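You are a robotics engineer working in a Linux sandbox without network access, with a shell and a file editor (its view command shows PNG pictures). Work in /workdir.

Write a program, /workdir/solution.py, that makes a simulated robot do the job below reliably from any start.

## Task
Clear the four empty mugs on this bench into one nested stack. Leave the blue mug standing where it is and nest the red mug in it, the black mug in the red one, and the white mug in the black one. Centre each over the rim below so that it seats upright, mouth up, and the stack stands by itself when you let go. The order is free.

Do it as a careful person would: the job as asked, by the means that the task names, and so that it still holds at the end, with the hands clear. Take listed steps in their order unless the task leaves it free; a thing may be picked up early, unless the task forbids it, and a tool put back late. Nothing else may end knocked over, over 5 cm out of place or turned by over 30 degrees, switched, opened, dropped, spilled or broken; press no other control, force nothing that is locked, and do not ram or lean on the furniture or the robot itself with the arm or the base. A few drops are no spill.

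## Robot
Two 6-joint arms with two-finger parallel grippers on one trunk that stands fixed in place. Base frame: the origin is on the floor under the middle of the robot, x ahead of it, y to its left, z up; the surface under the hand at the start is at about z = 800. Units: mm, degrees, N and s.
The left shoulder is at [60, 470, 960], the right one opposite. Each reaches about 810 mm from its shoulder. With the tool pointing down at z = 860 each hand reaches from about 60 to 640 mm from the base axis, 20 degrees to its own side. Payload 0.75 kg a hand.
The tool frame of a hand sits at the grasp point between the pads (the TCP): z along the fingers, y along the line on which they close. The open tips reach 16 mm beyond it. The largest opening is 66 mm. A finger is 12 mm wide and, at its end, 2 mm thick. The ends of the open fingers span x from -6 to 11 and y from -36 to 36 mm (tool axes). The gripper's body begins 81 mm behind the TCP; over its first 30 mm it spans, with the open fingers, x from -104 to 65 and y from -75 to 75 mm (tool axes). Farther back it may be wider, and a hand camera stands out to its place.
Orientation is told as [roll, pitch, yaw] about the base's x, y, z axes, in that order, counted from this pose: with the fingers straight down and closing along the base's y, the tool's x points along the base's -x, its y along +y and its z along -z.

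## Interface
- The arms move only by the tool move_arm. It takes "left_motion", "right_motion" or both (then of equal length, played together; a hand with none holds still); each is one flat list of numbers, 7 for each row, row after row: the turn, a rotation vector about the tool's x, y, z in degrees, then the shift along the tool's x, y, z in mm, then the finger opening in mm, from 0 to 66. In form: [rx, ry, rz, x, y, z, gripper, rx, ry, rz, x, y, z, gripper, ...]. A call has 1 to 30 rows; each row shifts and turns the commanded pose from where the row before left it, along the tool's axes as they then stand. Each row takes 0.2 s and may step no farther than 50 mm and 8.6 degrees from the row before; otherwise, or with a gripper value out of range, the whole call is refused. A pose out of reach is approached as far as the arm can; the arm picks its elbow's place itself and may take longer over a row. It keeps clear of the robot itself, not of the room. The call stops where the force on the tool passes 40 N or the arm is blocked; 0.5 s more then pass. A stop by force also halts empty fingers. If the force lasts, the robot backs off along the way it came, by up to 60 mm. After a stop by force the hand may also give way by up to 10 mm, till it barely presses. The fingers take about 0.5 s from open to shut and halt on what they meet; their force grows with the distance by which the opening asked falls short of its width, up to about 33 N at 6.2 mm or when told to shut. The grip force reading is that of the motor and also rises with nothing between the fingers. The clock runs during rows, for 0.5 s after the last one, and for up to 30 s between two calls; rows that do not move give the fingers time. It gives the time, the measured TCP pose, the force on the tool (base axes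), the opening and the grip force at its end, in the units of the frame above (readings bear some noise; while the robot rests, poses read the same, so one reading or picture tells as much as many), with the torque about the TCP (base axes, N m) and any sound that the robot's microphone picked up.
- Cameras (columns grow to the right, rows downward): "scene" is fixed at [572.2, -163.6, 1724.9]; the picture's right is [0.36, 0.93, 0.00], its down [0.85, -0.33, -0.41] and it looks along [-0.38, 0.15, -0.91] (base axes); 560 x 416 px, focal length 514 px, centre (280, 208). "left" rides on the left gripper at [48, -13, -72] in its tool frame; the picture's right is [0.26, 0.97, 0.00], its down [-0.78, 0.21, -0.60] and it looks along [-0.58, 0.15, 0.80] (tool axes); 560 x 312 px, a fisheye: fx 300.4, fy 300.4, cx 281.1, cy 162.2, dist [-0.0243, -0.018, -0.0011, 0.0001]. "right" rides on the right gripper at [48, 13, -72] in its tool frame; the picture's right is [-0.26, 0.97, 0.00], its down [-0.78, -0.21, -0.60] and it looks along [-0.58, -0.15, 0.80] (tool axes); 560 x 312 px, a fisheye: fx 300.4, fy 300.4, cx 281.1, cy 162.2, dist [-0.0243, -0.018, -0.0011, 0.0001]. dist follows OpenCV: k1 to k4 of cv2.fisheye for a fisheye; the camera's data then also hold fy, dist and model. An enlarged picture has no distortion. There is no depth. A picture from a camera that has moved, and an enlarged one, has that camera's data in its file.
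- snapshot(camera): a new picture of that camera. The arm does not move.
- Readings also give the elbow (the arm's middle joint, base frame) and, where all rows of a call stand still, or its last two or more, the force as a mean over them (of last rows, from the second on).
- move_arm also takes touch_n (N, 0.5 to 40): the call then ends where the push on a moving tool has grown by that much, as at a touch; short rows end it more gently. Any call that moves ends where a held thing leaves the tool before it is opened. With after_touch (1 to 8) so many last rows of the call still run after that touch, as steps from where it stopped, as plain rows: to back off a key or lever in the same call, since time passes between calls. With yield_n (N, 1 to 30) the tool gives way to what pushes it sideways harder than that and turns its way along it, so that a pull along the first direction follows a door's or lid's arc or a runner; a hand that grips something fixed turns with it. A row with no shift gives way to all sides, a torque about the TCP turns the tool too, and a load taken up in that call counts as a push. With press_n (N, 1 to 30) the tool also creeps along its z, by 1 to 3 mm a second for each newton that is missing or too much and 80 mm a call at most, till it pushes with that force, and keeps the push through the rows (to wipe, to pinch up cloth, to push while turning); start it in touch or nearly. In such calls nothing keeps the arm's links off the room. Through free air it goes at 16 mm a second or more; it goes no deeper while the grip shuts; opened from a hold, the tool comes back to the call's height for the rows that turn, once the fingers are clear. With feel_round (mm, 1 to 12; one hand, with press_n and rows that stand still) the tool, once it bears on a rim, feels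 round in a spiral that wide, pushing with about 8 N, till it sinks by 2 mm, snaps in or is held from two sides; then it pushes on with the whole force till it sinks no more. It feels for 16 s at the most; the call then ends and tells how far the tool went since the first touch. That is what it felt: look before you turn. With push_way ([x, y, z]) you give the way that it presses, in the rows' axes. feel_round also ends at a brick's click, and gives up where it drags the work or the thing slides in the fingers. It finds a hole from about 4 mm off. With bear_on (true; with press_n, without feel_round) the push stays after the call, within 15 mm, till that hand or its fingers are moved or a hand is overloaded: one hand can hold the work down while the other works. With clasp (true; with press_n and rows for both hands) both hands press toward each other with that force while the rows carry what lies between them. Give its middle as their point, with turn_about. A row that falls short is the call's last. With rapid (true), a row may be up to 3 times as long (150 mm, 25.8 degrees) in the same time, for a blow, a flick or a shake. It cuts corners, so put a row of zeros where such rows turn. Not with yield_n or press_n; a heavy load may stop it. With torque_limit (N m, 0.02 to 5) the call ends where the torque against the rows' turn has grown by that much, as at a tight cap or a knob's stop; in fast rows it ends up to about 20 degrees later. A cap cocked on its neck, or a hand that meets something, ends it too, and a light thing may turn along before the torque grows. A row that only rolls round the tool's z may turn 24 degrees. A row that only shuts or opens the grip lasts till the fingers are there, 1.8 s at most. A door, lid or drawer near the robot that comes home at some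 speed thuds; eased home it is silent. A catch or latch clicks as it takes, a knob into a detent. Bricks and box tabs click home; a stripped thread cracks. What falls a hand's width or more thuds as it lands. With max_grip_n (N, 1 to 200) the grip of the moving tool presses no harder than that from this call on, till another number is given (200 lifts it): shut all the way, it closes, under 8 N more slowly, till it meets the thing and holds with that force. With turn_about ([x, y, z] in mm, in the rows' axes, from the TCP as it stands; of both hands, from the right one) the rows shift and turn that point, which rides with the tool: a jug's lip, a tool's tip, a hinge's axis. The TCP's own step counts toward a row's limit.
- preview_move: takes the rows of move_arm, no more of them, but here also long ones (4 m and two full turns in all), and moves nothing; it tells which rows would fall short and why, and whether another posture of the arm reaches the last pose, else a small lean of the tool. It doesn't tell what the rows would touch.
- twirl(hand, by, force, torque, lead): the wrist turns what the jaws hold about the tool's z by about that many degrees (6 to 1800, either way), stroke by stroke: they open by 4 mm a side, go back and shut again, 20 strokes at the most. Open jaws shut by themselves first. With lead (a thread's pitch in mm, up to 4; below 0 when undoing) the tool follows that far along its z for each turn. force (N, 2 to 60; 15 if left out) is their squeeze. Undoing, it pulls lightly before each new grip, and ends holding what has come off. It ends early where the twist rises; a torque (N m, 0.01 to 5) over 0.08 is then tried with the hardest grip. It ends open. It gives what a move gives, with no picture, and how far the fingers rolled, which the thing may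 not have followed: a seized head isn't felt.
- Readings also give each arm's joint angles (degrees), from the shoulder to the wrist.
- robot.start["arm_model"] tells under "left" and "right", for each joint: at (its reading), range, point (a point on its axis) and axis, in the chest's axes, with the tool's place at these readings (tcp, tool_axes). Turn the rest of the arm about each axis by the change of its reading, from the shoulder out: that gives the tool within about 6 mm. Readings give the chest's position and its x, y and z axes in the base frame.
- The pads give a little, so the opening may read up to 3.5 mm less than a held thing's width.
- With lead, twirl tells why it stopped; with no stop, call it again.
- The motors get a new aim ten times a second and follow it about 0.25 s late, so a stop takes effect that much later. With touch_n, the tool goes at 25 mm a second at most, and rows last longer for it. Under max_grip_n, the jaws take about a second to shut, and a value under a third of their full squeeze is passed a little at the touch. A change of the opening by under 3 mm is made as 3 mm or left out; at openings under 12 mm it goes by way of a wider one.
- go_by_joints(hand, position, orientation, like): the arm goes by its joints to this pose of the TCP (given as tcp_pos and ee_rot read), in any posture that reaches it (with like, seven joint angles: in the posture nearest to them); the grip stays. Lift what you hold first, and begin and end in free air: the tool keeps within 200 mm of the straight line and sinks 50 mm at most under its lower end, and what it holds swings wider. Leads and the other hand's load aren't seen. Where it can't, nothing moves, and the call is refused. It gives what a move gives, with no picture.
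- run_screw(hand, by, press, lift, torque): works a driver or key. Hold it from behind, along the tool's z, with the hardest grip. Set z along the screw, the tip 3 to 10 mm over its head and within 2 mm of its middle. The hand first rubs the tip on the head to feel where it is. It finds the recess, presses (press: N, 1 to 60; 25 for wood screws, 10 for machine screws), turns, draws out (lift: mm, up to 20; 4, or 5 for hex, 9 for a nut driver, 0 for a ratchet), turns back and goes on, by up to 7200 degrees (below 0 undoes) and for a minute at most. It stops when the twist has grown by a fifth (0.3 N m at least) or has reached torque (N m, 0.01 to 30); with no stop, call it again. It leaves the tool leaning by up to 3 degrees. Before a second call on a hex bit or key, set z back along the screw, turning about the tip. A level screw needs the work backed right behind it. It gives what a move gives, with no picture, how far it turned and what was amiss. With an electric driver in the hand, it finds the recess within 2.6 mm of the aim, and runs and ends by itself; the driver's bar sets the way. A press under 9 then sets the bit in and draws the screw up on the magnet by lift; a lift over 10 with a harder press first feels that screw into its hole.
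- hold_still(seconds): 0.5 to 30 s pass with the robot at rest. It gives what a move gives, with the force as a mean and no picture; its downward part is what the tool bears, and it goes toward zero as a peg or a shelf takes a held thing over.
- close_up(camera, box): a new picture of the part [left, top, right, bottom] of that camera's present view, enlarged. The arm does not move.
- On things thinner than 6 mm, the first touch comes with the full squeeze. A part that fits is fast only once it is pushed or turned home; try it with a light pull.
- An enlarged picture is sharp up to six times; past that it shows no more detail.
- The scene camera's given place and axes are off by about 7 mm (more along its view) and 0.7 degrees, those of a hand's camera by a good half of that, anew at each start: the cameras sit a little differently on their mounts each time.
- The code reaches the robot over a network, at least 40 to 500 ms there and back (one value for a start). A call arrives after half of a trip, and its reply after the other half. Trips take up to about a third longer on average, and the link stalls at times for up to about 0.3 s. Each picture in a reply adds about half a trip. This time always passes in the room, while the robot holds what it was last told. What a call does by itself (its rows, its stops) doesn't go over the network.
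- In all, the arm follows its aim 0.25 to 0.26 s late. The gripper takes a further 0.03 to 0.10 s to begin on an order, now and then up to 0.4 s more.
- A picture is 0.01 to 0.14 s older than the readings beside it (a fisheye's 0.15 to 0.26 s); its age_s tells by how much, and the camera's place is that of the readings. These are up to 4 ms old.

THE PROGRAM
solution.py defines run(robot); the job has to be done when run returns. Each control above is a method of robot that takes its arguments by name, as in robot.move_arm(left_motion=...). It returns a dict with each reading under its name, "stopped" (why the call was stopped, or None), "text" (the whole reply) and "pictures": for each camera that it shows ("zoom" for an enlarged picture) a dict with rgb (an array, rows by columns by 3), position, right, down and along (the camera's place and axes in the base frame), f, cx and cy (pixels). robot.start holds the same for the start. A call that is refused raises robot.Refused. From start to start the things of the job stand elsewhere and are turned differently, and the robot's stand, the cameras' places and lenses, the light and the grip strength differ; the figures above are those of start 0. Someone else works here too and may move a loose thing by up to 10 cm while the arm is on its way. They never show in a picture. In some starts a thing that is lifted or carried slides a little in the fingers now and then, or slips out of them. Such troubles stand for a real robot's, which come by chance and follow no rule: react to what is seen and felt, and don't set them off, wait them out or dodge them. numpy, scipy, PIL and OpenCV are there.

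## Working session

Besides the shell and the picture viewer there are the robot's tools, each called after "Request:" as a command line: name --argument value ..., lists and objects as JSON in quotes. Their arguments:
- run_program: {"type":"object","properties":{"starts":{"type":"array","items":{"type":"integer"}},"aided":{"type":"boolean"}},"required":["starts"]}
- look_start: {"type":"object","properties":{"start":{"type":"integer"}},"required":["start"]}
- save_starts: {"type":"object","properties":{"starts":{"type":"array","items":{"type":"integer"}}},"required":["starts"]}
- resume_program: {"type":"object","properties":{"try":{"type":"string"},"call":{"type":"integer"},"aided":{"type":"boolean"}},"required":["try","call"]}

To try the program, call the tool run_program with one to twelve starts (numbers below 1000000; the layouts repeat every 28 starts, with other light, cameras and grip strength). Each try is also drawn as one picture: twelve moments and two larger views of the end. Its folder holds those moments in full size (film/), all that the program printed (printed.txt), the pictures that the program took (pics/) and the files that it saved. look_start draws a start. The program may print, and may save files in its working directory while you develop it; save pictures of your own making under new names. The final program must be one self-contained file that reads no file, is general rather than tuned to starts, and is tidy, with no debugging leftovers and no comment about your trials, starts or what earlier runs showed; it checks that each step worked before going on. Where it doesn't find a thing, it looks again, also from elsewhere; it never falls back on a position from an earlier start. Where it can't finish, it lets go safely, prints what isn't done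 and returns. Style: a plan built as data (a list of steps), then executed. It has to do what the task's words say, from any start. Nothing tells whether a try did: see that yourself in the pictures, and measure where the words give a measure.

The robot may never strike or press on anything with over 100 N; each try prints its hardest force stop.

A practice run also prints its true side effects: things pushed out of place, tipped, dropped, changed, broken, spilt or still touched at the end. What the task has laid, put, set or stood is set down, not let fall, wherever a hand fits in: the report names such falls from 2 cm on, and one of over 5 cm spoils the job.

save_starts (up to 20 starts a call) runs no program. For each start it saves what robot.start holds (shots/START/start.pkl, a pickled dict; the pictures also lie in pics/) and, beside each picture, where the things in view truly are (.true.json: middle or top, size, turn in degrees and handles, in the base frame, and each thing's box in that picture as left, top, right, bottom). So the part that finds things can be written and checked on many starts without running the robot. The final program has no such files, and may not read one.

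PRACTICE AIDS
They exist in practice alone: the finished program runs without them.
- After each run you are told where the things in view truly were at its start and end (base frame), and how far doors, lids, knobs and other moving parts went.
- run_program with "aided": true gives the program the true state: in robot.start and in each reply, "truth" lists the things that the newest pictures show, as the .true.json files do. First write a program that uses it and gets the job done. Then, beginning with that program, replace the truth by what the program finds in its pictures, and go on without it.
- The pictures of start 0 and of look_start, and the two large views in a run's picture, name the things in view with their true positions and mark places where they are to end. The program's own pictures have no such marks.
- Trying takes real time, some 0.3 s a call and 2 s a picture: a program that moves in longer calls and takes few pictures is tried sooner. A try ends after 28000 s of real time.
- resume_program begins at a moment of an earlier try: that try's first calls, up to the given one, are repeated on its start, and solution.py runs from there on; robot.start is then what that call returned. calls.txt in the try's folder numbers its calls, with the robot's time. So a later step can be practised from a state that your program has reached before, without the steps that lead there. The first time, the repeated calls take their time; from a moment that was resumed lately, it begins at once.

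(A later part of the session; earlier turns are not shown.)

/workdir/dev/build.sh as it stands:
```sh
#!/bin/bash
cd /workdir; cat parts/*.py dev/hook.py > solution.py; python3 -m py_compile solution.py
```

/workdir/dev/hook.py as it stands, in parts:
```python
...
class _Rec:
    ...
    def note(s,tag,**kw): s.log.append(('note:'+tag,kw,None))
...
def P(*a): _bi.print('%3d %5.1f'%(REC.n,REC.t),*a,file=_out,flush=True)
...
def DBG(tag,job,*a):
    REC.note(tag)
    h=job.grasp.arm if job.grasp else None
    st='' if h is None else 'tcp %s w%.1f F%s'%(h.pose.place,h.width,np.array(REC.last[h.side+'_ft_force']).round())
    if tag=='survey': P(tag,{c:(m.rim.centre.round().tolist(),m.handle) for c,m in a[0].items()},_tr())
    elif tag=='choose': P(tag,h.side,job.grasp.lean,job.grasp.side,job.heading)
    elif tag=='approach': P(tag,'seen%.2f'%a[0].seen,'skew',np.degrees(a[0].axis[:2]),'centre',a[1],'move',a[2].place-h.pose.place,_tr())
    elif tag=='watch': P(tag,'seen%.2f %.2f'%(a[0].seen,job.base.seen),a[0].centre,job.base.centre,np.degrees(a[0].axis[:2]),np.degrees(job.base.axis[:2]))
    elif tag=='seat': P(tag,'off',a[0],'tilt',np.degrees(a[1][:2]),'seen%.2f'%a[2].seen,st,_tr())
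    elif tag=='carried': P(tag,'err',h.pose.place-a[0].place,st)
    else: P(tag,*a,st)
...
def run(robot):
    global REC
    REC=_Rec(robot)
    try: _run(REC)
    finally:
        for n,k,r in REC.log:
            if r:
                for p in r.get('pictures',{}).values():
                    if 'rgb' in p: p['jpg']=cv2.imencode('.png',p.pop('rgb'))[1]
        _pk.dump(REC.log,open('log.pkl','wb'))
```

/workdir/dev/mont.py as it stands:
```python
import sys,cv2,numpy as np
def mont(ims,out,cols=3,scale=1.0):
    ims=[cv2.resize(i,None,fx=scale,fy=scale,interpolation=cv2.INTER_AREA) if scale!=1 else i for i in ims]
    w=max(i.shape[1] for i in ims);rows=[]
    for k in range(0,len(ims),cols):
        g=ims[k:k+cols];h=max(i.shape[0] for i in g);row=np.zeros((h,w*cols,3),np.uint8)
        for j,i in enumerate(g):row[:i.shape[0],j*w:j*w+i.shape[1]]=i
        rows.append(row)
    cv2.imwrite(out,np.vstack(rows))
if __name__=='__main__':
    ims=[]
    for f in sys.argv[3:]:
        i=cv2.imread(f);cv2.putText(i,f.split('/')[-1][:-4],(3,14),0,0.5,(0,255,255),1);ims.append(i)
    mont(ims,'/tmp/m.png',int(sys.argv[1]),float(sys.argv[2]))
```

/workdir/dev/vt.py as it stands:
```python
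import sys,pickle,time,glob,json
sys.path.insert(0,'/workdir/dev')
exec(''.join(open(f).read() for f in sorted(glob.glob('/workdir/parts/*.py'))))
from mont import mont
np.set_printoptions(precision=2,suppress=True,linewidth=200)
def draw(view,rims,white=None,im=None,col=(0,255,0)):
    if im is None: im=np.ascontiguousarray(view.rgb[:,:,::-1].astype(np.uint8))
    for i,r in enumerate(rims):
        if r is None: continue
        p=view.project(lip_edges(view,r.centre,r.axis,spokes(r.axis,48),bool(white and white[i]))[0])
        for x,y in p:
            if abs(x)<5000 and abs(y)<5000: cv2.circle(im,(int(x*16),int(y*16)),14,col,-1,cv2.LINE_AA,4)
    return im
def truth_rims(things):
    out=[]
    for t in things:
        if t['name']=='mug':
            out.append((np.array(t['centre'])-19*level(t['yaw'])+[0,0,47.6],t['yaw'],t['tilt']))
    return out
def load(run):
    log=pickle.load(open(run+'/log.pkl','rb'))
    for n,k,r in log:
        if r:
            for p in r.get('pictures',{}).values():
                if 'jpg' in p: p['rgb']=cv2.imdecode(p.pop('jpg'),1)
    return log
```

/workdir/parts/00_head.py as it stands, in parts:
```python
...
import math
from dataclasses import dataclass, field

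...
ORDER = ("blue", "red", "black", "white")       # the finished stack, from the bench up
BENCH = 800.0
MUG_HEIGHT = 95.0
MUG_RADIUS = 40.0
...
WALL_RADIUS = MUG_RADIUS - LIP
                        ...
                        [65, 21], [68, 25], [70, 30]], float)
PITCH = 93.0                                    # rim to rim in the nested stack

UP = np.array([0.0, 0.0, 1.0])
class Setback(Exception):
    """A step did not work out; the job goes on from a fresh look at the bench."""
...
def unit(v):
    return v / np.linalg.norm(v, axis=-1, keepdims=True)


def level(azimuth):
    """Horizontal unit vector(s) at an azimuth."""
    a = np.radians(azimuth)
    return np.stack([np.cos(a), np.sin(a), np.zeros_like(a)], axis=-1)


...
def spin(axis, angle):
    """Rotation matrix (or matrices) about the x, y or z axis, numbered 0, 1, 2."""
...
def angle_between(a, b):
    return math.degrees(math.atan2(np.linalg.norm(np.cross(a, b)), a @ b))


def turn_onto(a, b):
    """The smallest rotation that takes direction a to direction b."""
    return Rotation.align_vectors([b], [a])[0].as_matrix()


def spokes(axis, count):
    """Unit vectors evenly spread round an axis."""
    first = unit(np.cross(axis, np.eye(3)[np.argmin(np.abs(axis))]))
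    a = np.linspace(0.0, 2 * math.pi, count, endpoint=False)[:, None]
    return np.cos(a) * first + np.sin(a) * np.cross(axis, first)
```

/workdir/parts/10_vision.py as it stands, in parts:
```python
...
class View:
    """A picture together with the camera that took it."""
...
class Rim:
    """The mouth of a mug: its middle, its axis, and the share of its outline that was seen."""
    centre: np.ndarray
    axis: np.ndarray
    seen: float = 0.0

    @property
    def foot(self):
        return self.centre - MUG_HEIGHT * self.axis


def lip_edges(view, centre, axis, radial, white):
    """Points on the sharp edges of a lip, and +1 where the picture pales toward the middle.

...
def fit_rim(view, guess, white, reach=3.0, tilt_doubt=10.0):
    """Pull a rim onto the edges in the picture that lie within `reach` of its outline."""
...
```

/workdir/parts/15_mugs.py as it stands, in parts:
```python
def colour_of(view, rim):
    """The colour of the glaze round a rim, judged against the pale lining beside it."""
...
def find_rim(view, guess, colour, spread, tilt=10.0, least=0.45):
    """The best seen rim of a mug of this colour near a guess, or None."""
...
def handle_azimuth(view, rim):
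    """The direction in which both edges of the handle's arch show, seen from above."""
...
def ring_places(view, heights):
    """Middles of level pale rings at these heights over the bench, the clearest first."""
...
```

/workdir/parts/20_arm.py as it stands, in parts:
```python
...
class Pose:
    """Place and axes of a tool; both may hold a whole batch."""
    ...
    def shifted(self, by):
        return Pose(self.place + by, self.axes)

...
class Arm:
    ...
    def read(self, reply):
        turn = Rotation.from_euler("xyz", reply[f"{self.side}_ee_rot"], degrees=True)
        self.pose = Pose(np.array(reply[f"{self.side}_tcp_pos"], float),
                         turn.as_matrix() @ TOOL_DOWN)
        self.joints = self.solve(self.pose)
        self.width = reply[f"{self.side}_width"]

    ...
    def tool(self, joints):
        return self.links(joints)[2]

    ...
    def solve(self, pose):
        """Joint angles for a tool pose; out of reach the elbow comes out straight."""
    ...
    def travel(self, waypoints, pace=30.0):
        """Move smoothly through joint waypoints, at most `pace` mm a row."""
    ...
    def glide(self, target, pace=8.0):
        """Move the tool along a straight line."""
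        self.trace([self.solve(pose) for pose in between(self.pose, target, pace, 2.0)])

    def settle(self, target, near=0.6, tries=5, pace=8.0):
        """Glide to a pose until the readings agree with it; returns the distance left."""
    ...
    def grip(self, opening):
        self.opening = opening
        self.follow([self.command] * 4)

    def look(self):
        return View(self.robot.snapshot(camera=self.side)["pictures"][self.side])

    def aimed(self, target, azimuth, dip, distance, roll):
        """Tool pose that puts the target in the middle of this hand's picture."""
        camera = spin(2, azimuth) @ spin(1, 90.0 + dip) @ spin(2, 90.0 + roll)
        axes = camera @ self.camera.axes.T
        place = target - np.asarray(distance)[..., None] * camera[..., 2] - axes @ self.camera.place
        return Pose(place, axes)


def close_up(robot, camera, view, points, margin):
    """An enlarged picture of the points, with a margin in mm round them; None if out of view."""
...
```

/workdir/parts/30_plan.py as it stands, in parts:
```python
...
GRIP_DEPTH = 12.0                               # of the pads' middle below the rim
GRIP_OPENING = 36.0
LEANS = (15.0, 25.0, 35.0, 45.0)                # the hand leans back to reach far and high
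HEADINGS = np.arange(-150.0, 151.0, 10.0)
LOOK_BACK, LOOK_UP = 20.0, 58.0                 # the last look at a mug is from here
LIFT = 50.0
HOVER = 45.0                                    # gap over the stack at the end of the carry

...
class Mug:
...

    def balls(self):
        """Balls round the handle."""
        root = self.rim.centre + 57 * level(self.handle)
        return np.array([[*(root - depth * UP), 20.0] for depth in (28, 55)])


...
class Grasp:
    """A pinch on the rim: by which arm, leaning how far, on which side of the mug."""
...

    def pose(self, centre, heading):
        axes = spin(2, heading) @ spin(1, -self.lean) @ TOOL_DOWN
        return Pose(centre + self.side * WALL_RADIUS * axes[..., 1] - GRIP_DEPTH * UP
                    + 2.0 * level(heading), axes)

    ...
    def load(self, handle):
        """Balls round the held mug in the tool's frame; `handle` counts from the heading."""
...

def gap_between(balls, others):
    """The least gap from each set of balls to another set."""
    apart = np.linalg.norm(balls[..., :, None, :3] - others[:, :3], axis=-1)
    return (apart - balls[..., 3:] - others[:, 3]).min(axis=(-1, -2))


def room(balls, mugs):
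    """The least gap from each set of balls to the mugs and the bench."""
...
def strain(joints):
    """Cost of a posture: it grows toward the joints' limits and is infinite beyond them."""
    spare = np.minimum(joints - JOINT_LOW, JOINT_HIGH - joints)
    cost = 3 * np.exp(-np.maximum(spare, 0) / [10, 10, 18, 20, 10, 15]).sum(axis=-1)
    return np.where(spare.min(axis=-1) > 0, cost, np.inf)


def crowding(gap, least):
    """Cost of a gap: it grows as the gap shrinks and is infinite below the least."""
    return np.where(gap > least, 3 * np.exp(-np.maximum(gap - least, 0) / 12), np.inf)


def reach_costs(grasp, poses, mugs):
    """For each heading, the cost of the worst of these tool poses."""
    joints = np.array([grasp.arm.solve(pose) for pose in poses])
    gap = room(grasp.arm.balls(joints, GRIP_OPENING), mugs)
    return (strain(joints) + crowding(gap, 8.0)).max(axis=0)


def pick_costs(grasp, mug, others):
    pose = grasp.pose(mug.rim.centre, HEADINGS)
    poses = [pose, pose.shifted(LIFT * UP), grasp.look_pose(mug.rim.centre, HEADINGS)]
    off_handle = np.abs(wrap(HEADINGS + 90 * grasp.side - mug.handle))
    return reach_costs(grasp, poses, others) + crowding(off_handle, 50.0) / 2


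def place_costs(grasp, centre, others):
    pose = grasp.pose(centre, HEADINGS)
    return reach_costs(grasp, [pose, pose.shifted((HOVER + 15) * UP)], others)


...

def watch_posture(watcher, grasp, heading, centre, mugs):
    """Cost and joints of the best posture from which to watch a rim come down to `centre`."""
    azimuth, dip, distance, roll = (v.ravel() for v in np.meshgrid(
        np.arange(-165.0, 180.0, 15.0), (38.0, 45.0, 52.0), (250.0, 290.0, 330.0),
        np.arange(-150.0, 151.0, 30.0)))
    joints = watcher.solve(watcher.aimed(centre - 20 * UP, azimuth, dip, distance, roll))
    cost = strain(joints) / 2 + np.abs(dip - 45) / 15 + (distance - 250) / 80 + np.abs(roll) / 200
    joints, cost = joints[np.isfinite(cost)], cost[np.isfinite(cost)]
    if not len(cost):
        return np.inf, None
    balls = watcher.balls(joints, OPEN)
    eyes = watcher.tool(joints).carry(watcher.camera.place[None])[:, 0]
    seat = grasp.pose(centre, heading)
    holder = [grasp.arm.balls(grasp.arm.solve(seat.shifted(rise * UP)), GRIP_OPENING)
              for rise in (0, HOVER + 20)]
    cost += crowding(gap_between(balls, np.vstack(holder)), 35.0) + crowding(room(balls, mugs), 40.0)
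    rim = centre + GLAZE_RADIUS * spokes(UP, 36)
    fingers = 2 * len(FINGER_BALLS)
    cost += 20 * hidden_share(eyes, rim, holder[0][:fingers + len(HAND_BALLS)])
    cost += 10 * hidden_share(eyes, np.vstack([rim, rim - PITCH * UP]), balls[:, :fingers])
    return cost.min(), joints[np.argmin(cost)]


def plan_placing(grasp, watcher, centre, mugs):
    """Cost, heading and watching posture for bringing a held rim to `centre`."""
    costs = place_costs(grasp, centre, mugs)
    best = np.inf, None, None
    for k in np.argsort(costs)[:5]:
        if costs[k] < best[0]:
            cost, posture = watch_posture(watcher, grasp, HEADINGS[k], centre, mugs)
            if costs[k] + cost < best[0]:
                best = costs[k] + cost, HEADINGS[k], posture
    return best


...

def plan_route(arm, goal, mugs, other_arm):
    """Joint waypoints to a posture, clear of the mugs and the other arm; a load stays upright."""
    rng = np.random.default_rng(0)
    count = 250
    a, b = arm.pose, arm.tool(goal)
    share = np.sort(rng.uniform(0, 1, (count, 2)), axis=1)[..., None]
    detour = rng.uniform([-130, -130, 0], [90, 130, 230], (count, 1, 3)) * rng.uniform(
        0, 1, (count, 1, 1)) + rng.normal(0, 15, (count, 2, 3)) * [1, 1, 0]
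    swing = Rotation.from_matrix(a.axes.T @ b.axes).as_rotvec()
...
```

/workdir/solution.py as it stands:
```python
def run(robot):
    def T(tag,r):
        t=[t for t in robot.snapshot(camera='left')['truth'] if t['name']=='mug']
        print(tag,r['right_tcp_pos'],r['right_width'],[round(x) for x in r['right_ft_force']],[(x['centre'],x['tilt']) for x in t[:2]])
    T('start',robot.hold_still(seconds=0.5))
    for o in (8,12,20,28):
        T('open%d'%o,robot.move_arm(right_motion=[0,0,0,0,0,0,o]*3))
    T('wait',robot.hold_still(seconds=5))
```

Request:
resume_program --try "008_start0" --call 40 --aided true

```text
start 0: the program ran to its end; ended at 66 s after 12 calls; force stops 0; side effects: none; picture: runs/010_start0/film.png
truly, at the start (base frame, mm): mug middle [371.0, 93.0, 847.0], turned 118.0 degrees; mug middle [321.0, -98.0, 847.0], turned -125.0 degrees; mug middle [473.0, -83.0, 847.0], turned 122.0 degrees; mug middle [302.0, -249.0, 847.0], turned 161.0 degrees; blue second plug middle [552.0, 108.0, 807.0], turned 0.0 degrees; rehearsal cassette middle [557.0, -250.0, 805.0], turned -89.0 degrees; blue patch lead middle [590.0, -37.0, 804.0]; session bench purple drawer middle [406.0, -80.0, 678.0], slid to 0.0 (shut 0.0, open 340.0); old drive middle [607.0, -410.0, 873.0], turned -90.0 degrees; blue first plug middle [627.0, 118.0, 807.0], turned 0.0 degrees
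truly, at the end (base frame, mm): mug middle [314.0, -78.0, 939.0], turned 163.0 degrees; mug middle [321.0, -98.0, 847.0], turned -125.0 degrees; mug middle [473.0, -83.0, 847.0], turned 122.0 degrees; mug middle [302.0, -249.0, 847.0], turned 161.0 degrees; blue patch lead middle [590.0, -37.0, 804.0]; rehearsal cassette middle [557.0, -250.0, 805.0], turned -89.0 degrees; session bench purple drawer middle [406.0, -80.0, 678.0], slid to 0.0 (shut 0.0, open 340.0); blue second plug middle [552.0, 108.0, 807.0], turned 0.0 degrees; blank cassette middle [647.0, -260.0, 805.0], turned -86.0 degrees; blue first plug middle [627.0, 118.0, 807.0], turned 0.0 degrees; red patch lead middle [720.0, -36.0, 804.0]; red second plug middle [682.0, 108.0, 807.0], turned 0.0 degrees; old drive middle [607.0, -410.0, 873.0], turned -90.0 degrees; demo cassette middle [737.0, -250.0, 805.0], turned -89.0 degrees
truly, parts that move: session bench purple drawer slides from 0 (shut) to 340 (open) mm: 0 at the start, 0 to 0 on the way, 0 at the end; lead tester test button slides from 0 (shut) to 3 (open) mm: -0 at the start, -0 to -0 on the way, -0 at the end
start [364.9, -90.4, 979.6] 5.5 [0, -2, 1] [([313.0, -78.0, 939.0], 0), ([321.0, -98.0, 848.0], 0)]
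open8 [365.0, -90.3, 979.6] 7.4 [-6, -7, -3] [([314.0, -78.0, 939.0], 0), ([321.0, -98.0, 847.0], 0)]
open12 [364.7, -89.8, 979.9] 12.6 [-5, -4, -2] [([314.0, -78.0, 939.0], 0), ([321.0, -98.0, 847.0], 0)]
open20 [364.9, -89.9, 979.9] 20.4 [-3, -4, 0] [([314.0, -78.0, 939.0], 0), ([321.0, -98.0, 847.0], 0)]
open28 [365.1, -90.0, 979.8] 28.5 [0, -3, 2] [([314.0, -78.0, 939.0], 0), ([321.0, -98.0, 847.0], 0)]
wait [365.0, -89.8, 979.5] 28.5 [-1, -1, 1] [([314.0, -78.0, 939.0], 0), ([321.0, -98.0, 847.0], 0)]
```

Request:
resume_program --try "008_start0" --call 38 --aided true

```text
start 0: the program ran to its end; ended at 64 s after 12 calls; force stops 0; side effects: none; picture: runs/011_start0/film.png
truly, at the start (base frame, mm): mug middle [371.0, 93.0, 847.0], turned 118.0 degrees; mug middle [321.0, -98.0, 847.0], turned -125.0 degrees; mug middle [473.0, -83.0, 847.0], turned 122.0 degrees; mug middle [302.0, -249.0, 847.0], turned 161.0 degrees; blue second plug middle [552.0, 108.0, 807.0], turned 0.0 degrees; rehearsal cassette middle [557.0, -250.0, 805.0], turned -89.0 degrees; blue patch lead middle [590.0, -37.0, 804.0]; session bench purple drawer middle [406.0, -80.0, 678.0], slid to 0.0 (shut 0.0, open 340.0); old drive middle [607.0, -410.0, 873.0], turned -90.0 degrees; blue first plug middle [627.0, 118.0, 807.0], turned 0.0 degrees
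truly, at the end (base frame, mm): mug middle [313.0, -78.0, 938.0], turned 163.0 degrees; mug middle [321.0, -98.0, 847.0], turned -125.0 degrees; mug middle [473.0, -83.0, 847.0], turned 122.0 degrees; mug middle [302.0, -249.0, 847.0], turned 161.0 degrees; blue patch lead middle [590.0, -37.0, 804.0]; rehearsal cassette middle [557.0, -250.0, 805.0], turned -89.0 degrees; session bench purple drawer middle [406.0, -80.0, 678.0], slid to 0.0 (shut 0.0, open 340.0); blue second plug middle [552.0, 108.0, 807.0], turned 0.0 degrees; blank cassette middle [647.0, -260.0, 805.0], turned -86.0 degrees; blue first plug middle [627.0, 118.0, 807.0], turned 0.0 degrees; red patch lead middle [720.0, -36.0, 804.0]; red second plug middle [682.0, 108.0, 807.0], turned 0.0 degrees; old drive middle [607.0, -410.0, 873.0], turned -90.0 degrees; demo cassette middle [737.0, -250.0, 805.0], turned -89.0 degrees
truly, parts that move: session bench purple drawer slides from 0 (shut) to 340 (open) mm: 0 at the start, 0 to 0 on the way, 0 at the end; lead tester test button slides from 0 (shut) to 3 (open) mm: -0 at the start, -0 to -0 on the way, -0 at the end
start [364.1, -89.2, 983.3] 5.5 [1, 2, 4] [([312.0, -76.0, 943.0], 1), ([321.0, -98.0, 847.0], 0)]
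open8 [364.2, -89.1, 983.0] 7.4 [-2, -3, 0] [([313.0, -78.0, 938.0], 2), ([321.0, -98.0, 847.0], 0)]
open12 [364.3, -89.0, 983.0] 12.6 [-4, -2, 1] [([313.0, -78.0, 938.0], 2), ([321.0, -98.0, 847.0], 0)]
open20 [363.8, -88.7, 983.3] 20.4 [-5, -4, 0] [([313.0, -78.0, 938.0], 2), ([321.0, -98.0, 847.0], 0)]
open28 [363.9, -88.6, 983.4] 27.4 [-2, 0, 2] [([313.0, -78.0, 938.0], 2), ([321.0, -98.0, 847.0], 0)]
wait [364.1, -89.0, 982.8] 27.4 [-2, 0, 1] [([313.0, -78.0, 938.0], 2), ([321.0, -98.0, 847.0], 0)]
```

```bash
cd /workdir
python3 - <<'EOF'
import json,glob,collections,numpy as np
d=collections.defaultdict(list)
for s in range(28):
    seen={}
    for f in glob.glob(f'/workdir/shots/{s}/pics/*.true.json'):
        for t in json.load(open(f))['things']:
            if t['name']!='mug': seen[t['name']]=t
    for n,t in seen.items():
        if t['centre'][0]<700: d[n].append(t.get('corners') or [t['centre']])
for n,v in d.items():
    a=np.concatenate(v);print(n,len(v),a.min(0),a.max(0))
EOF
```

```text
blue second plug 27 [552. 108. 807.] [602. 208. 807.]
rehearsal cassette 26 [ 557. -250.  805.] [ 607. -150.  805.]
blue patch lead 21 [ 552. -128.  803.] [677. 177. 807.]
session bench purple drawer 22 [406. -80. 678.] [456.  20. 678.]
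old drive 10 [ 607. -410.  873.] [ 607. -310.  873.]
blue first plug 13 [627. 118. 807.] [677. 218. 807.]
microphone lead 7 [537. 285. 803.] [709. 567. 809.]
red foam windscreen 2 [ 518. -559.  834.] [ 586. -441.  835.]
blank cassette 6 [ 647. -260.  805.] [ 647. -210.  805.]
backup drive 2 [ 677. -410.  873.] [ 677. -360.  873.]
red second plug 1 [682. 208. 807.] [682. 208. 807.]
```

```bash
cd /workdir; python3 - <<'EOF'
p='parts/00_head.py';s=open(p).read()
s=s.replace("PITCH = 93.0                                    # rim to rim in the nested stack",
"SEAT_DEPTH = 4.5                                # of a nested foot below the rim that holds it\nPITCH = MUG_HEIGHT - SEAT_DEPTH\nLEVELS = BENCH + MUG_HEIGHT + PITCH * np.arange(len(ORDER))     # of the rims in the stack")
s=s.replace("from dataclasses import dataclass, field","from dataclasses import dataclass")
open(p,'w').write(s)

p='parts/30_plan.py';s=open(p).read()
old=s[s.index("    def pose(self, centre, heading):"):s.index("def gap_between")]
new='''    def pose(self, rim, heading):
        axes = spin(2, heading) @ spin(1, -self.lean) @ TOOL_DOWN
        offset = self.side * WALL_RADIUS * axes[..., 1] - GRIP_DEPTH * UP + 2.0 * level(heading)
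        tipped = turn_onto(UP, rim.axis)
        return Pose(rim.centre + offset @ tipped.T, tipped @ axes)

    def look_pose(self, rim, heading):
        back = LOOK_UP * UP - LOOK_BACK * level(heading)
        return self.pose(rim, heading).shifted(back @ turn_onto(UP, rim.axis).T)

    def held_centre(self, tool):
        """Where the middle of the rim is if it sits in the fingers as meant."""
        meant = self.pose(Rim(np.zeros(3), UP), 0.0)
        return tool.place - tool.axes @ meant.axes.T @ meant.place

    def load(self, handle):
        """Balls round the held mug in the tool's frame; `handle` counts from the heading."""
        mug = Mug(Rim(np.zeros(3), UP), handle)
        foot = [[*(28 * u - 83 * UP), 12.0] for u in spokes(UP, 6)]
        balls = np.vstack([[0, 0, -45, 42], foot, mug.balls()])
        meant = self.pose(mug.rim, 0.0)
        balls[:, :3] = (balls[:, :3] - meant.place) @ meant.axes
        return balls


@dataclass
class Transfer:
    """How a mug gets from its place to a goal, and the posture of the arm that watches."""
    cost: float
    grasp: Grasp
    pick_heading: float
    goal: Rim
    goal_heading: float
    watch_posture: np.ndarray | None


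'''
s=s.replace(old,new)
s=s.replace('''    pose = grasp.pose(mug.rim.centre, HEADINGS)
    poses = [pose, pose.shifted(LIFT * UP), grasp.look_pose(mug.rim.centre, HEADINGS)]''','''    pose = grasp.pose(mug.rim, HEADINGS)
    poses = [pose, pose.shifted(LIFT * UP), grasp.look_pose(mug.rim, HEADINGS)]''')
s=s.replace('''def place_costs(grasp, centre, others):
    pose = grasp.pose(centre, HEADINGS)
    return reach_costs(grasp, [pose, pose.shifted((HOVER + 15) * UP)], others)
''','''def place_costs(grasp, goal, others):
    pose = grasp.pose(goal, HEADINGS)
    return reach_costs(grasp, [pose, pose.shifted(LIFT * UP)], others)
''')
s=s.replace("LIFT = 50.0\n","LIFT = 60.0\n")
s=s.replace('''def watch_posture(watcher, grasp, heading, centre, mugs):
    """Cost and joints of the best posture from which to watch a rim come down to `centre`."""
''','''def plan_watch(watcher, grasp, heading, goal, mugs):
    """Cost and joints of the best posture from which to watch a rim come down to its goal."""
    centre = goal.centre
''')
s=s.replace("seat = grasp.pose(centre, heading)\n","seat = grasp.pose(goal, heading)\n").replace("for rise in (0, HOVER + 20)]","for rise in (0, LIFT)]")
old=s[s.index("def plan_placing"):s.index("def plan_route")]
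new='''def plan_transfer(arms, mug, others, goal, watched):
    """The best way to take a mug to a goal, with the other hand watching or not; or None."""
    options = []
    for (arm, other), lean, side in itertools.product((arms, arms[::-1]), LEANS, (1, -1)):
        grasp = Grasp(arm, lean, side)
        pick, place = pick_costs(grasp, mug, others), place_costs(grasp, goal, others)
        options += [(pick.min() + place[k] + lean / 15, grasp, other, HEADINGS[np.argmin(pick)],
                     HEADINGS[k]) for k in np.argsort(place)[:5]]
    best = None
    for cost, grasp, other, pick_heading, goal_heading in sorted(options, key=lambda o: o[0]):
        limit = best.cost if best else np.inf
        if cost >= limit:
            break
        extra, posture = plan_watch(other, grasp, goal_heading, goal, others) if watched else (0, None)
        if cost + extra < limit:
            best = Transfer(cost + extra, grasp, pick_heading, goal, goal_heading, posture)
    return best


'''
s=s.replace(old,new)
open(p,'w').write(s)
EOF
cat > parts/40_job.py <<'EOF'
# ---------------------------------------------------------------- the job

PINCHED = (2.0, 14.0)                           # finger opening with a mug's wall in between
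LOOSE = 14.0                                    # the fingers are off the wall but still round it
GOOD_TILT, MOST_TILT = 2.0, 6.0                 # of a nested mug: aimed at, and put up with
LOOKOUTS = ((330.0, 0.0), (470.0, 0.0), (450.0, 250.0), (300.0, 330.0))     # x, y to the arm's side
ROUNDS = 12


class Job:
    """What is known of the bench, and the steps of the plan; each checks its own outcome."""

    def __init__(self, robot):
        self.robot = robot
        self.arms = [Arm(robot, side) for side in ("left", "right")]
        self.mugs = {}                          # the standing mugs by colour
        self.spots = []                         # places on the bench where a mug has stood
        self.transfer = self.held = None        # the transfer under way and the mug in the fingers
        self.watch_view = None                  # the watching hand's picture, ...
        self.base = self.top = None             # ... the lower and upper rim as it sees them, ...
        self.upright = None                     # ... and the turn that takes its slant out

    # ------------------------------------------------------------ helpers

    @property
    def holder(self):
        return self.transfer.grasp.arm

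    @property
    def watcher(self):
        return self.other(self.holder)

    def other(self, arm):
        return self.arms[arm is self.arms[0]]

    def go(self, arm, joints, pace=45.0):
        arm.travel(plan_route(arm, joints, list(self.mugs.values()), self.other(arm)), pace)

    def park(self, arm):
        place = np.array([250.0, 1.1 * arm.shoulder[1], 1120.0])
        if np.linalg.norm(arm.pose.place - place) > 40:
            self.go(arm, arm.solve(Pose(place, spin(1, -20.0) @ TOOL_DOWN)))

    def sight(self, arm, view, guess, colour, spread, tilt=10.0):
        """Measure a rim near a guess in an enlarged picture of a hand's camera."""
        zoom = close_up(self.robot, arm.side, view, guess.centre, MUG_RADIUS + spread + 12)
        rim = find_rim(zoom, guess, colour, spread, tilt)
        if rim is None:
            raise Setback(f"the {colour} mug is not where it should be")
        return rim

    def check_hold(self, colour):
        if not PINCHED[0] < self.holder.width < PINCHED[1]:
            raise Setback(f"the {colour} mug is not in the fingers")

    def misfit(self, colour, spread, tilt):
        """Look at the upper mug: offset of its foot from the seat, and its axis."""
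        self.top = self.sight(self.watcher, self.watch_view, self.top, colour, spread, tilt)
        offset = self.upright @ (self.top.foot - self.base.centre + SEAT_DEPTH * self.base.axis)
        DBG("seat", self, offset, self.upright @ self.top.axis, self.top)
        return offset, self.upright @ self.top.axis

    # ------------------------------------------------------------ knowing and planning

    def mugs_in(self, camera, view, heights):
        """The mugs whose rims a picture shows, by colour."""
        found = {}
        for place in ring_places(view, heights):
            rim = fit_rim(view, Rim(place, UP), white=False, tilt_doubt=3.0)
            zoom = rim.seen > 0.5 and close_up(self.robot, camera, view, rim.centre - 20 * UP, 95.0)
            if not zoom:
                continue
            colour = colour_of(zoom, rim)
            rim = fit_rim(zoom, rim, colour == "white")
            slant = np.eye(3) if camera == "scene" else turn_onto(rim.axis, UP)
            ray = slant @ (rim.centre - zoom.eye)
            height = LEVELS[np.argmin(np.abs(LEVELS - zoom.eye[2] - ray[2]))]
            centre = zoom.eye + ray * (height - zoom.eye[2]) / ray[2]
            found.setdefault(colour, Mug(Rim(centre, UP), handle_azimuth(zoom, rim)))
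        return found

    def with_covered(self, found):
        """The mugs found, and those known to stand under them."""
        mugs = dict(found)
        for colour, mug in found.items():
            for k in range(mug.storey):
                known = self.mugs.get(ORDER[k])
                if known and known.storey == k:
                    centre = np.array([*mug.rim.centre[:2], LEVELS[k]])
                    mugs.setdefault(ORDER[k], Mug(Rim(centre, known.rim.axis), known.handle))
            known = self.mugs.get(colour)
            if known and mug.storey and known.storey == mug.storey:
                mug.rim.axis = known.rim.axis
        return mugs

    def survey(self):
        """Find all mugs with the scene camera, else with the hands' cameras as well."""
        for arm in self.arms:
            self.park(arm)
        found = {}
        for camera, view, heights in self.outlooks():
            found = self.mugs_in(camera, view, heights) | found
            mugs = self.with_covered(found)
            if len(mugs) == len(ORDER):
                break
        DBG("survey", self, found)
        missing = [colour for colour in ORDER if colour not in mugs]
        self.mugs |= mugs
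        self.spots += [mug.rim.centre for mug in found.values() if not mug.storey]
        for arm in self.arms:
            self.park(arm)
        if missing:
            raise Setback(f"no upright {' or '.join(missing)} mug is to be seen")

    def outlooks(self):
        """Pictures of the bench from one place after another."""
        for _ in range(2):
            yield "scene", View(self.robot.snapshot(camera="scene")["pictures"]["scene"]), LEVELS
        for arm in self.arms:
            for x, y in LOOKOUTS:
                target = np.array([x, math.copysign(y, arm.shoulder[1]), LEVELS[0]])
                posture = plan_lookout(arm, target, list(self.mugs.values()))
                if posture is not None:
                    self.go(arm, posture)
                    yield arm.side, arm.look(), (LEVELS[:, None] + [-20, 0, 20]).ravel()
            self.park(arm)

    def nested(self):
        """How many mugs, from the blue one up, stand in the stack as they should."""
        count = 1
        while count < len(ORDER):
            mug = self.mugs[ORDER[count]]
            if mug.storey != count or angle_between(mug.rim.axis, UP) > MOST_TILT:
                break
            count += 1
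        return count

    def others(self, colour):
        return [mug for name, mug in self.mugs.items() if name != colour]

    def stack_goal(self, colour):
        below = self.mugs[ORDER[ORDER.index(colour) - 1]].rim
        return Rim(below.centre + PITCH * unit(below.axis + UP), UP)

    def plan_shift(self, colour, goal):
        """A transfer to a free spot on the bench from where the mug can be taken to its goal."""
        mug, others = self.mugs[colour], self.others(colour)
        spots = np.unique(np.round([(a + b) / 2 for a in self.spots for b in self.spots], -1), axis=0)
        free = np.array([min(np.linalg.norm(spot[:2] - other.rim.centre[:2]) for other in others)
                         for spot in spots])
        order = np.argsort(np.abs(spots[:, 1] - goal.centre[1]) - np.minimum(free, 180))
        for k in order[free[order] > 130][:12]:
            spot = Rim(np.array([*spots[k, :2], LEVELS[0]]), UP)
            shift = plan_transfer(self.arms, mug, others, spot, watched=False)
            if shift:
                moved = Mug(spot, mug.handle + shift.goal_heading - shift.pick_heading)
                if plan_transfer(self.arms, moved, others, goal, watched=True):
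                    return shift
        raise Setback(f"the {colour} mug is out of reach")

    def next_steps(self):
        """The steps that bring the next mug into the stack, or to a place from where it can be."""
        colour = ORDER[self.nested()]
        mug, goal = self.mugs[colour], self.stack_goal(colour)
        nest = None if mug.storey else plan_transfer(self.arms, mug, self.others(colour), goal, True)
        self.transfer = nest or self.plan_shift(colour, goal)
        DBG("choose", self)
        if nest:
            steps = (self.reach, self.lift, self.watch, self.carry, self.seat, self.withdraw,
                     self.inspect)
        else:
            steps = (self.reach, self.lift, self.carry, self.set_down, self.withdraw)
        return [(step, colour) for step in steps]

    # ------------------------------------------------------------ steps

    def reach(self, colour):
        """Bring the open fingers round the rim, steered by the hand's own camera."""
        arm, grasp, heading = self.holder, self.transfer.grasp, self.transfer.pick_heading
        rim, slant = self.mugs[colour].rim, np.eye(3)
        arm.opening = GRIP_OPENING
        self.go(arm, arm.solve(grasp.look_pose(rim, heading)))
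        for spread in (35.0, 15.0, 15.0, 15.0):
            tcp = arm.pose.place
            guess = Rim(tcp + slant @ (rim.centre - tcp), slant @ rim.axis)
            seen = self.sight(arm, arm.look(), guess, colour, spread)
            slant = turn_onto(rim.axis, seen.axis)
            rim = Rim(tcp + slant.T @ (seen.centre - tcp), rim.axis)
            wanted = grasp.look_pose(rim, heading)
            wanted.axes = slant @ wanted.axes
            DBG("approach", self, seen, rim.centre, wanted)
            if np.linalg.norm(wanted.place - tcp) < 6 and angle_between(
                    wanted.axes[:, 2], arm.pose.axes[:, 2]) < 2:
                break
            arm.glide(wanted)
        wanted = grasp.pose(rim, heading)
        left = arm.settle(Pose(wanted.place, slant @ wanted.axes), near=1.5, tries=4)
        DBG("down", self, left)
        if left > 10:
            raise Setback(f"the fingers did not get round the rim of the {colour} mug")

    def lift(self, colour):
        arm = self.holder
        arm.grip(0.0)
        DBG("shut", self)
        self.check_hold(colour)
        self.held = colour, self.mugs.pop(colour)
        arm.load = self.transfer.grasp.load(self.held[1].handle - self.transfer.pick_heading)
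        arm.glide(arm.pose.shifted(LIFT * UP))
        DBG("lifted", self)
        self.check_hold(colour)

    def watch(self, colour):
        """Point the free hand's camera at the stack and measure its top rim."""
        arm, below = self.watcher, ORDER[ORDER.index(colour) - 1]
        rim = self.mugs[below].rim
        self.go(arm, self.transfer.watch_posture)
        self.robot.hold_still(seconds=0.5)
        self.watch_view = arm.look()
        seen = self.sight(arm, self.watch_view, rim, below, 50.0)
        self.base = self.sight(arm, self.watch_view, seen, below, 10.0, 2.0)
        self.upright = turn_onto(self.base.axis, rim.axis)
        DBG("watch", self, seen)

    def carry(self, colour):
        arm, transfer = self.holder, self.transfer
        over = transfer.grasp.pose(transfer.goal, transfer.goal_heading).shifted(HOVER * UP)
        self.go(arm, arm.solve(over), 25.0)
        DBG("carried", self, over)
        self.check_hold(colour)

    def lower(self, colour):
        """Steer the held mug into its seat: it may only be as low as it is centred and upright."""
        arm = self.holder
        sunk = None
        for _ in range(25):
            offset, axis = self.misfit(colour, 10.0, 5.0)
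            gap = offset[2]
            error = np.linalg.norm(offset[:2]) + 0.7 * angle_between(axis, UP)
            if error < 3.5 and (gap < 1.0 or gap < SEAT_DEPTH and sunk is not None
                                and sunk - gap < 0.3):
                return
            if gap < SEAT_DEPTH:                # no pushing sideways against the lower rim
                shift = np.array([0.0, 0.0, (0.0 if error < 3.5 else 9.0) - gap])
                turn = np.eye(3)
            else:
                height = (25.0 if error > 8 else 13.0 if error > 3
                          else 7.5 if error > 1.5 or gap > 11 else 0.0)
                shift, turn = height * UP - offset, turn_onto(axis, UP)
            sunk = gap if gap < SEAT_DEPTH else None
            foot = self.transfer.grasp.held_centre(arm.pose) - MUG_HEIGHT * axis
            arm.glide(Pose(foot + shift + turn @ (arm.pose.place - foot), turn @ arm.pose.axes), 4.0)
            self.check_hold(colour)
            up = self.upright.T @ turn @ axis
            self.top = Rim(self.top.foot + self.upright.T @ shift + MUG_HEIGHT * up, up)
        raise Setback(f"the {colour} mug does not go into its seat")

    def seat(self, colour):
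        """Lower the mug and loosen the fingers; if it then leans, pinch it again and repeat."""
        arm, up = self.holder, self.upright.T @ UP
        self.top = Rim(self.base.centre + (PITCH + HOVER) * up, up)
        self.misfit(colour, 45.0, 15.0)
        for tries_left in (2, 1, 0):
            self.lower(colour)
            arm.grip(LOOSE)
            DBG("opened", self)
            if angle_between(self.misfit(colour, 10.0, 5.0)[1], UP) < GOOD_TILT or not tries_left:
                break
            arm.grip(0.0)
            self.check_hold(colour)
            arm.glide(arm.pose.shifted(12 * UP), 4.0)
        self.let_go()

    def set_down(self, colour):
        self.holder.settle(self.transfer.grasp.pose(self.transfer.goal, self.transfer.goal_heading),
                           near=4.0, tries=2)
        self.check_hold(colour)
        self.let_go()

    def let_go(self):
        """Open the fingers round a mug that stands at the transfer's goal."""
        (colour, mug), transfer = self.held, self.transfer
        self.holder.grip(GRIP_OPENING - 6)
        self.holder.load, self.held = (), None
        self.mugs[colour] = Mug(Rim(transfer.goal.centre, UP),
                                mug.handle + transfer.goal_heading - transfer.pick_heading)

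    def withdraw(self, colour):
        start = self.holder.pose
        self.holder.glide(start.shifted(LIFT * UP))
        if self.holder.pose.place[2] - start.place[2] < 0.6 * LIFT:
            raise Setback(f"the fingers did not come clear of the {colour} mug")

    def inspect(self, colour):
        """With the hand away, see how the mug stands."""
        offset, axis = self.misfit(colour, 25.0, 20.0)
        rim = self.mugs[colour].rim
        self.mugs[colour].rim = Rim(rim.centre + offset + MUG_HEIGHT * (axis - UP), axis)
        if angle_between(axis, UP) > MOST_TILT:
            raise Setback(f"the {colour} mug leans")

    def recover(self):
        """Put back what is held, and get the hand clear of the mugs."""
        if self.transfer is None:
            return
        arm, transfer = self.holder, self.transfer
        if self.held and PINCHED[0] < arm.width < PINCHED[1]:
            colour, mug = self.held
            transfer.goal = Rim(mug.rim.centre, UP)
            transfer.goal_heading = transfer.pick_heading
            self.carry(colour)
            self.set_down(colour)
        else:
            arm.load, self.held = (), None
            arm.grip(GRIP_OPENING)
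        arm.glide(arm.pose.shifted(LIFT * UP))
        self.transfer = None


def run(robot):
    job = Job(robot)
    for _ in range(ROUNDS):
        try:
            job.survey()
            if job.nested() == len(ORDER):
                print("The four mugs stand in one stack.")
                return
            for step, colour in job.next_steps():
                step(colour)
            job.transfer = None
        except (Setback, robot.Refused) as setback:
            print(f"Setback: {setback}.")
            DBG("SETBACK", job, setback)
            job.recover()
    print("Not done")
EOF
python3 - <<'EOF'
p='/workdir/parts/30_plan.py';s=open(p).read()
s=s.replace('''    def balls(self):
        """Balls round the handle."""''','''    @property
    def storey(self):
        """0 on the bench, 1 in a mug on the bench, and so on."""
        return int(np.argmin(np.abs(LEVELS - self.rim.centre[2])))

    def balls(self):
        """Balls round the handle."""''')
s=s.replace('''def plan_transfer(''','''def plan_lookout(arm, target, mugs):
    """Joints that point a hand's camera at a target from well above the mugs, or None."""
    azimuth, dip, roll = (v.ravel() for v in np.meshgrid(
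        np.arange(-90.0, 91.0, 15.0), (45.0, 55.0, 65.0), np.arange(-150.0, 181.0, 30.0)))
    joints = arm.solve(arm.aimed(target, azimuth, dip, 380.0, roll))
    balls = arm.balls(joints, OPEN)
    cost = strain(joints) + crowding(room(balls, mugs), 50.0) + crowding(
        (balls[..., 2] - balls[..., 3]).min(axis=-1) - LEVELS[0], 100.0)
    return joints[np.argmin(cost)] if np.isfinite(cost.min()) else None


def plan_transfer(''')
open(p,'w').write(s)
p='/workdir/dev/hook.py';s=open(p).read()
s=s.replace("h=job.grasp.arm if job.grasp else None","h=job.holder if job.transfer else None")
s=s.replace("P(tag,h.side,job.grasp.lean,job.grasp.side,job.heading)","t=job.transfer;P(tag,h.side,t.grasp.lean,t.grasp.side,t.pick_heading,t.goal_heading,'goal',t.goal.centre,'cost%.1f'%t.cost)")
s=s.replace("REC.note(tag)","REC.note(tag,**({'top':(a[2].centre,a[2].axis),'base':(job.base.centre,job.base.axis),'off':a[0],'axis':a[1]} if tag=='seat' else {}))")
open(p,'w').write(s)
EOF
dev/build.sh
cat > /tmp/t8.py <<'EOF'
exec(open('/workdir/dev/vt.py').read())
DBG=lambda *a:None
class Fake:
    def __init__(s,st): s.start=st
C=['red','blue','black','white']
for s in map(int,sys.argv[1:]):
    st=pickle.load(open(f'/workdir/shots/{s}/start.pkl','rb'));job=Job(Fake(st))
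    T=truth_rims(json.load(open(f'/workdir/shots/{s}/pics/000_scene.true.json'))['things'])
    job.mugs={c:Mug(Rim(t[0],UP),t[1]) for c,t in zip(C,T)};o='';t0=time.time()
    job.spots=[m.rim.centre for m in job.mugs.values()]
    while job.nested()<4:
        try: steps=job.next_steps()
        except Setback as e: o+=' '+str(e);break
        t=job.transfer;c=steps[0][1]
        o+=' | %s%s l%d s%+d %d>%d c%.1f'%('' if len(steps)>5 else 'SHIFT %s '%t.goal.centre[:2],t.grasp.arm.side[0],t.grasp.lean,t.grasp.side,t.pick_heading,t.goal_heading,t.cost)
        job.mugs[c]=Mug(t.goal,job.mugs[c].handle+t.goal_heading-t.pick_heading)
    print(s,o,'%.1fs'%(time.time()-t0))
print([[plan_lookout(a,np.array([x,math.copysign(y,a.shoulder[1]),895]),[]) is not None for x,y in LOOKOUTS] for a in job.arms])
EOF
python3 /tmp/t8.py 0 2 4 7 10 16 27
```

```text
0  | r l25 s-1 30>70 c6.1 | r l15 s-1 20>20 c5.6 | r l35 s-1 130>50 c6.8 4.7s
2  | l l15 s+1 50>-40 c5.4 | r l35 s-1 30>50 c7.6 | r l45 s-1 -40>50 c8.7 4.2s
4  | l l15 s+1 -130>-50 c4.9 | l l25 s+1 -80>-40 c7.1 | SHIFT [460.  40.] r l35 s-1 100>40 c3.9 | l l35 s-1 -120>-90 c8.5 5.3s
7  | l l15 s+1 70>-50 c5.5 | l l25 s+1 -70>-40 c6.0 the white mug is out of reach 3.0s
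10  | l l15 s-1 -120>-130 c4.9 | l l15 s+1 -10>-20 c5.6 | SHIFT [440. 120.] r l45 s-1 110>60 c6.1 | l l25 s+1 -90>-40 c6.4 3.6s
16  | l l45 s+1 -120>-50 c8.5 | r l35 s-1 30>50 c7.2 | r l35 s-1 -70>50 c7.6 1.3s
27  | l l15 s+1 60>-50 c5.6 | r l35 s-1 10>50 c7.0 | r l45 s-1 -40>50 c9.2 3.9s
[[True, True, True, True], [True, True, True, True]]
```

```bash
cd /workdir; cat > /tmp/t9.py <<'EOF'
exec(open('/workdir/dev/vt.py').read())
DBG=lambda *a:None
class Fake:
    def __init__(s,st): s.start=st
C=['red','blue','black','white']
for s in range(28):
    T=truth_rims(json.load(open(f'/workdir/shots/{s}/pics/000_scene.true.json'))['things'])
    print(s,' '.join('%s(%d,%d)%d'%(c,t[0][0],t[0][1],t[1]) for c,t in zip(C,T)))
st=pickle.load(open(f'/workdir/shots/7/start.pkl','rb'));job=Job(Fake(st))
# map: cost of placing white at level 3 by arm
for arm in job.arms:
    print(arm.side)
    for x in range(240,521,40):
        print(x,' '.join('%4.1f'%min(place_costs(Grasp(arm,l,sd),Rim(np.array([x,y,LEVELS[3]]),UP),[]).min() for l in LEANS for sd in (1,-1)) for y in range(-200,201,40)))
EOF
python3 /tmp/t9.py
```

```text
0 red(379,76)118 blue(331,-82)-125 black(483,-99)122 white(319,-255)161
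1 red(385,192)-125 blue(348,7)-79 black(505,75)-89 white(355,-151)10
2 red(342,213)-30 blue(360,24)17 black(523,5)92 white(435,-208)26
3 red(351,108)-163 blue(330,-74)-177 black(486,-30)-77 white(283,-250)-23
4 red(305,248)90 blue(305,74)-16 black(462,37)69 white(383,-196)105
5 red(360,157)-144 blue(320,7)-11 black(509,-10)-81 white(353,-164)-54
6 red(296,79)127 blue(341,-148)130 black(487,-64)121 white(412,-378)60
7 red(345,315)-42 blue(346,56)153 black(468,85)-74 white(436,-135)-91
8 red(320,229)-179 blue(374,-49)39 black(372,126)3 white(289,-250)-46
9 red(324,156)106 blue(286,-77)25 black(462,-54)90 white(396,-358)-45
10 red(407,190)-56 blue(281,116)-77 black(467,43)-103 white(387,-141)125
11 red(426,322)152 blue(406,-38)-81 black(494,100)47 white(478,-290)-92
12 red(439,135)4 blue(303,-63)-161 black(456,-43)-121 white(385,-242)-24
13 red(444,207)141 blue(301,-32)15 black(470,6)-75 white(282,-200)109
14 red(413,236)-13 blue(268,-63)15 black(454,-64)-5 white(372,-275)-118
15 red(455,132)145 blue(376,-14)-115 black(520,-18)-99 white(424,-208)1
16 red(327,222)-120 blue(385,-138)13 black(471,42)174 white(391,-364)-27
17 red(438,228)169 blue(303,-90)87 black(467,72)135 white(382,-226)33
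18 red(315,79)173 blue(352,-47)-80 black(474,24)-84 white(371,-243)154
19 red(385,250)33 blue(311,-29)56 black(464,3)-71 white(397,-157)9
20 red(365,96)-13 blue(304,-73)175 black(474,-111)88 white(381,-253)147
21 red(449,216)-122 blue(364,-60)179 black(531,11)-88 white(480,-231)167
22 red(321,184)43 blue(305,-40)-123 black(431,-85)55 white(446,-294)-133
23 red(326,248)-9 blue(318,-25)-30 black(484,-25)89 white(443,-208)164
24 red(336,266)103 blue(319,-50)0 black(401,68)9 white(399,-204)120
25 red(354,238)-147 blue(349,-29)-107 black(480,-22)-117 white(434,-293)125
26 red(269,60)-1 blue(287,-103)97 black(478,-42)97 white(382,-370)163
27 red(310,289)-28 blue(323,54)27 black(467,-21)92 white(361,-193)-4
left
240  inf  inf  inf  1.9  0.8  0.4  0.3  0.2  0.2  0.2  0.2
280  inf  inf  inf  inf  1.0  0.5  0.3  0.2  0.2  0.2  0.2
320  inf  inf  inf  inf  1.6  0.7  0.4  0.3  0.2  0.2  0.2
360  inf  inf  inf  inf  inf  1.1  0.6  0.4  0.3  0.2  0.2
400  inf  inf  inf  inf  inf  2.0  0.9  0.5  0.3  0.2  0.2
440  inf  inf  inf  inf  inf  inf  1.6  0.8  0.5  0.4  0.3
480  inf  inf  inf  inf  inf  inf  inf  1.6  0.9  0.5  0.4
520  inf  inf  inf  inf  inf  inf  inf  inf  1.9  1.0  0.7
right
240  0.2  0.2  0.2  0.2  0.3  0.4  0.8  1.9  inf  inf  inf
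280  0.2  0.2  0.2  0.2  0.3  0.5  1.0  inf  inf  inf  inf
320  0.2  0.2  0.2  0.3  0.4  0.7  1.6  inf  inf  inf  inf
360  0.2  0.2  0.3  0.4  0.6  1.1  3.1  inf  inf  inf  inf
400  0.2  0.2  0.3  0.5  0.9  2.0  inf  inf  inf  inf  inf
440  0.3  0.3  0.5  0.8  1.6  inf  inf  inf  inf  inf  inf
480  0.4  0.5  0.9  1.6  inf  inf  inf  inf  inf  inf  inf
520  0.7  1.0  1.8  inf  inf  inf  inf  inf  inf  inf  inf
```

```bash
cd /workdir; python3 - <<'EOF'
p='/workdir/parts/40_job.py';s=open(p).read()
old=s[s.index("        spots = np.unique("):s.index("            shift = plan_transfer(")]
new='''        spots = np.concatenate([np.linspace(a, b, 9)[:, :2] for a in self.spots for b in self.spots])
        spots = np.unique(np.round(spots / 20) * 20, axis=0)
        free = np.min([np.linalg.norm(spots - other.rim.centre[:2], axis=1) for other in others], axis=0)
        far = np.max([np.linalg.norm(spots - arm.shoulder[:2], axis=1) for arm in self.arms], axis=0)
        order = np.argsort(far - np.minimum(free, 160))
        for k in order[free[order] > 125][:15]:
            spot = Rim(np.array([*spots[k], LEVELS[0]]), UP)
'''
s=s.replace(old,new)
open(p,'w').write(s)
EOF
dev/build.sh; python3 /tmp/t8.py 4 7 10
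```

```text
4  | l l15 s+1 -130>-50 c4.9 | l l25 s+1 -80>-40 c7.1 | SHIFT [460.   0.] r l25 s-1 100>30 c2.8 | l l45 s-1 -110>-80 c8.3 4.6s
7  | l l15 s+1 70>-50 c5.5 | l l25 s+1 -70>-40 c6.0 | SHIFT [460.   0.] r l35 s-1 90>70 c4.2 | l l45 s+1 -90>-50 c8.5 3.5s
10  | l l15 s-1 -120>-130 c4.9 | l l15 s+1 -10>-20 c5.6 | SHIFT [340. -20.] r l15 s-1 80>60 c1.7 | l l45 s-1 0>-90 c8.7 3.9s
[[True, True, True, True], [True, True, True, True]]
```

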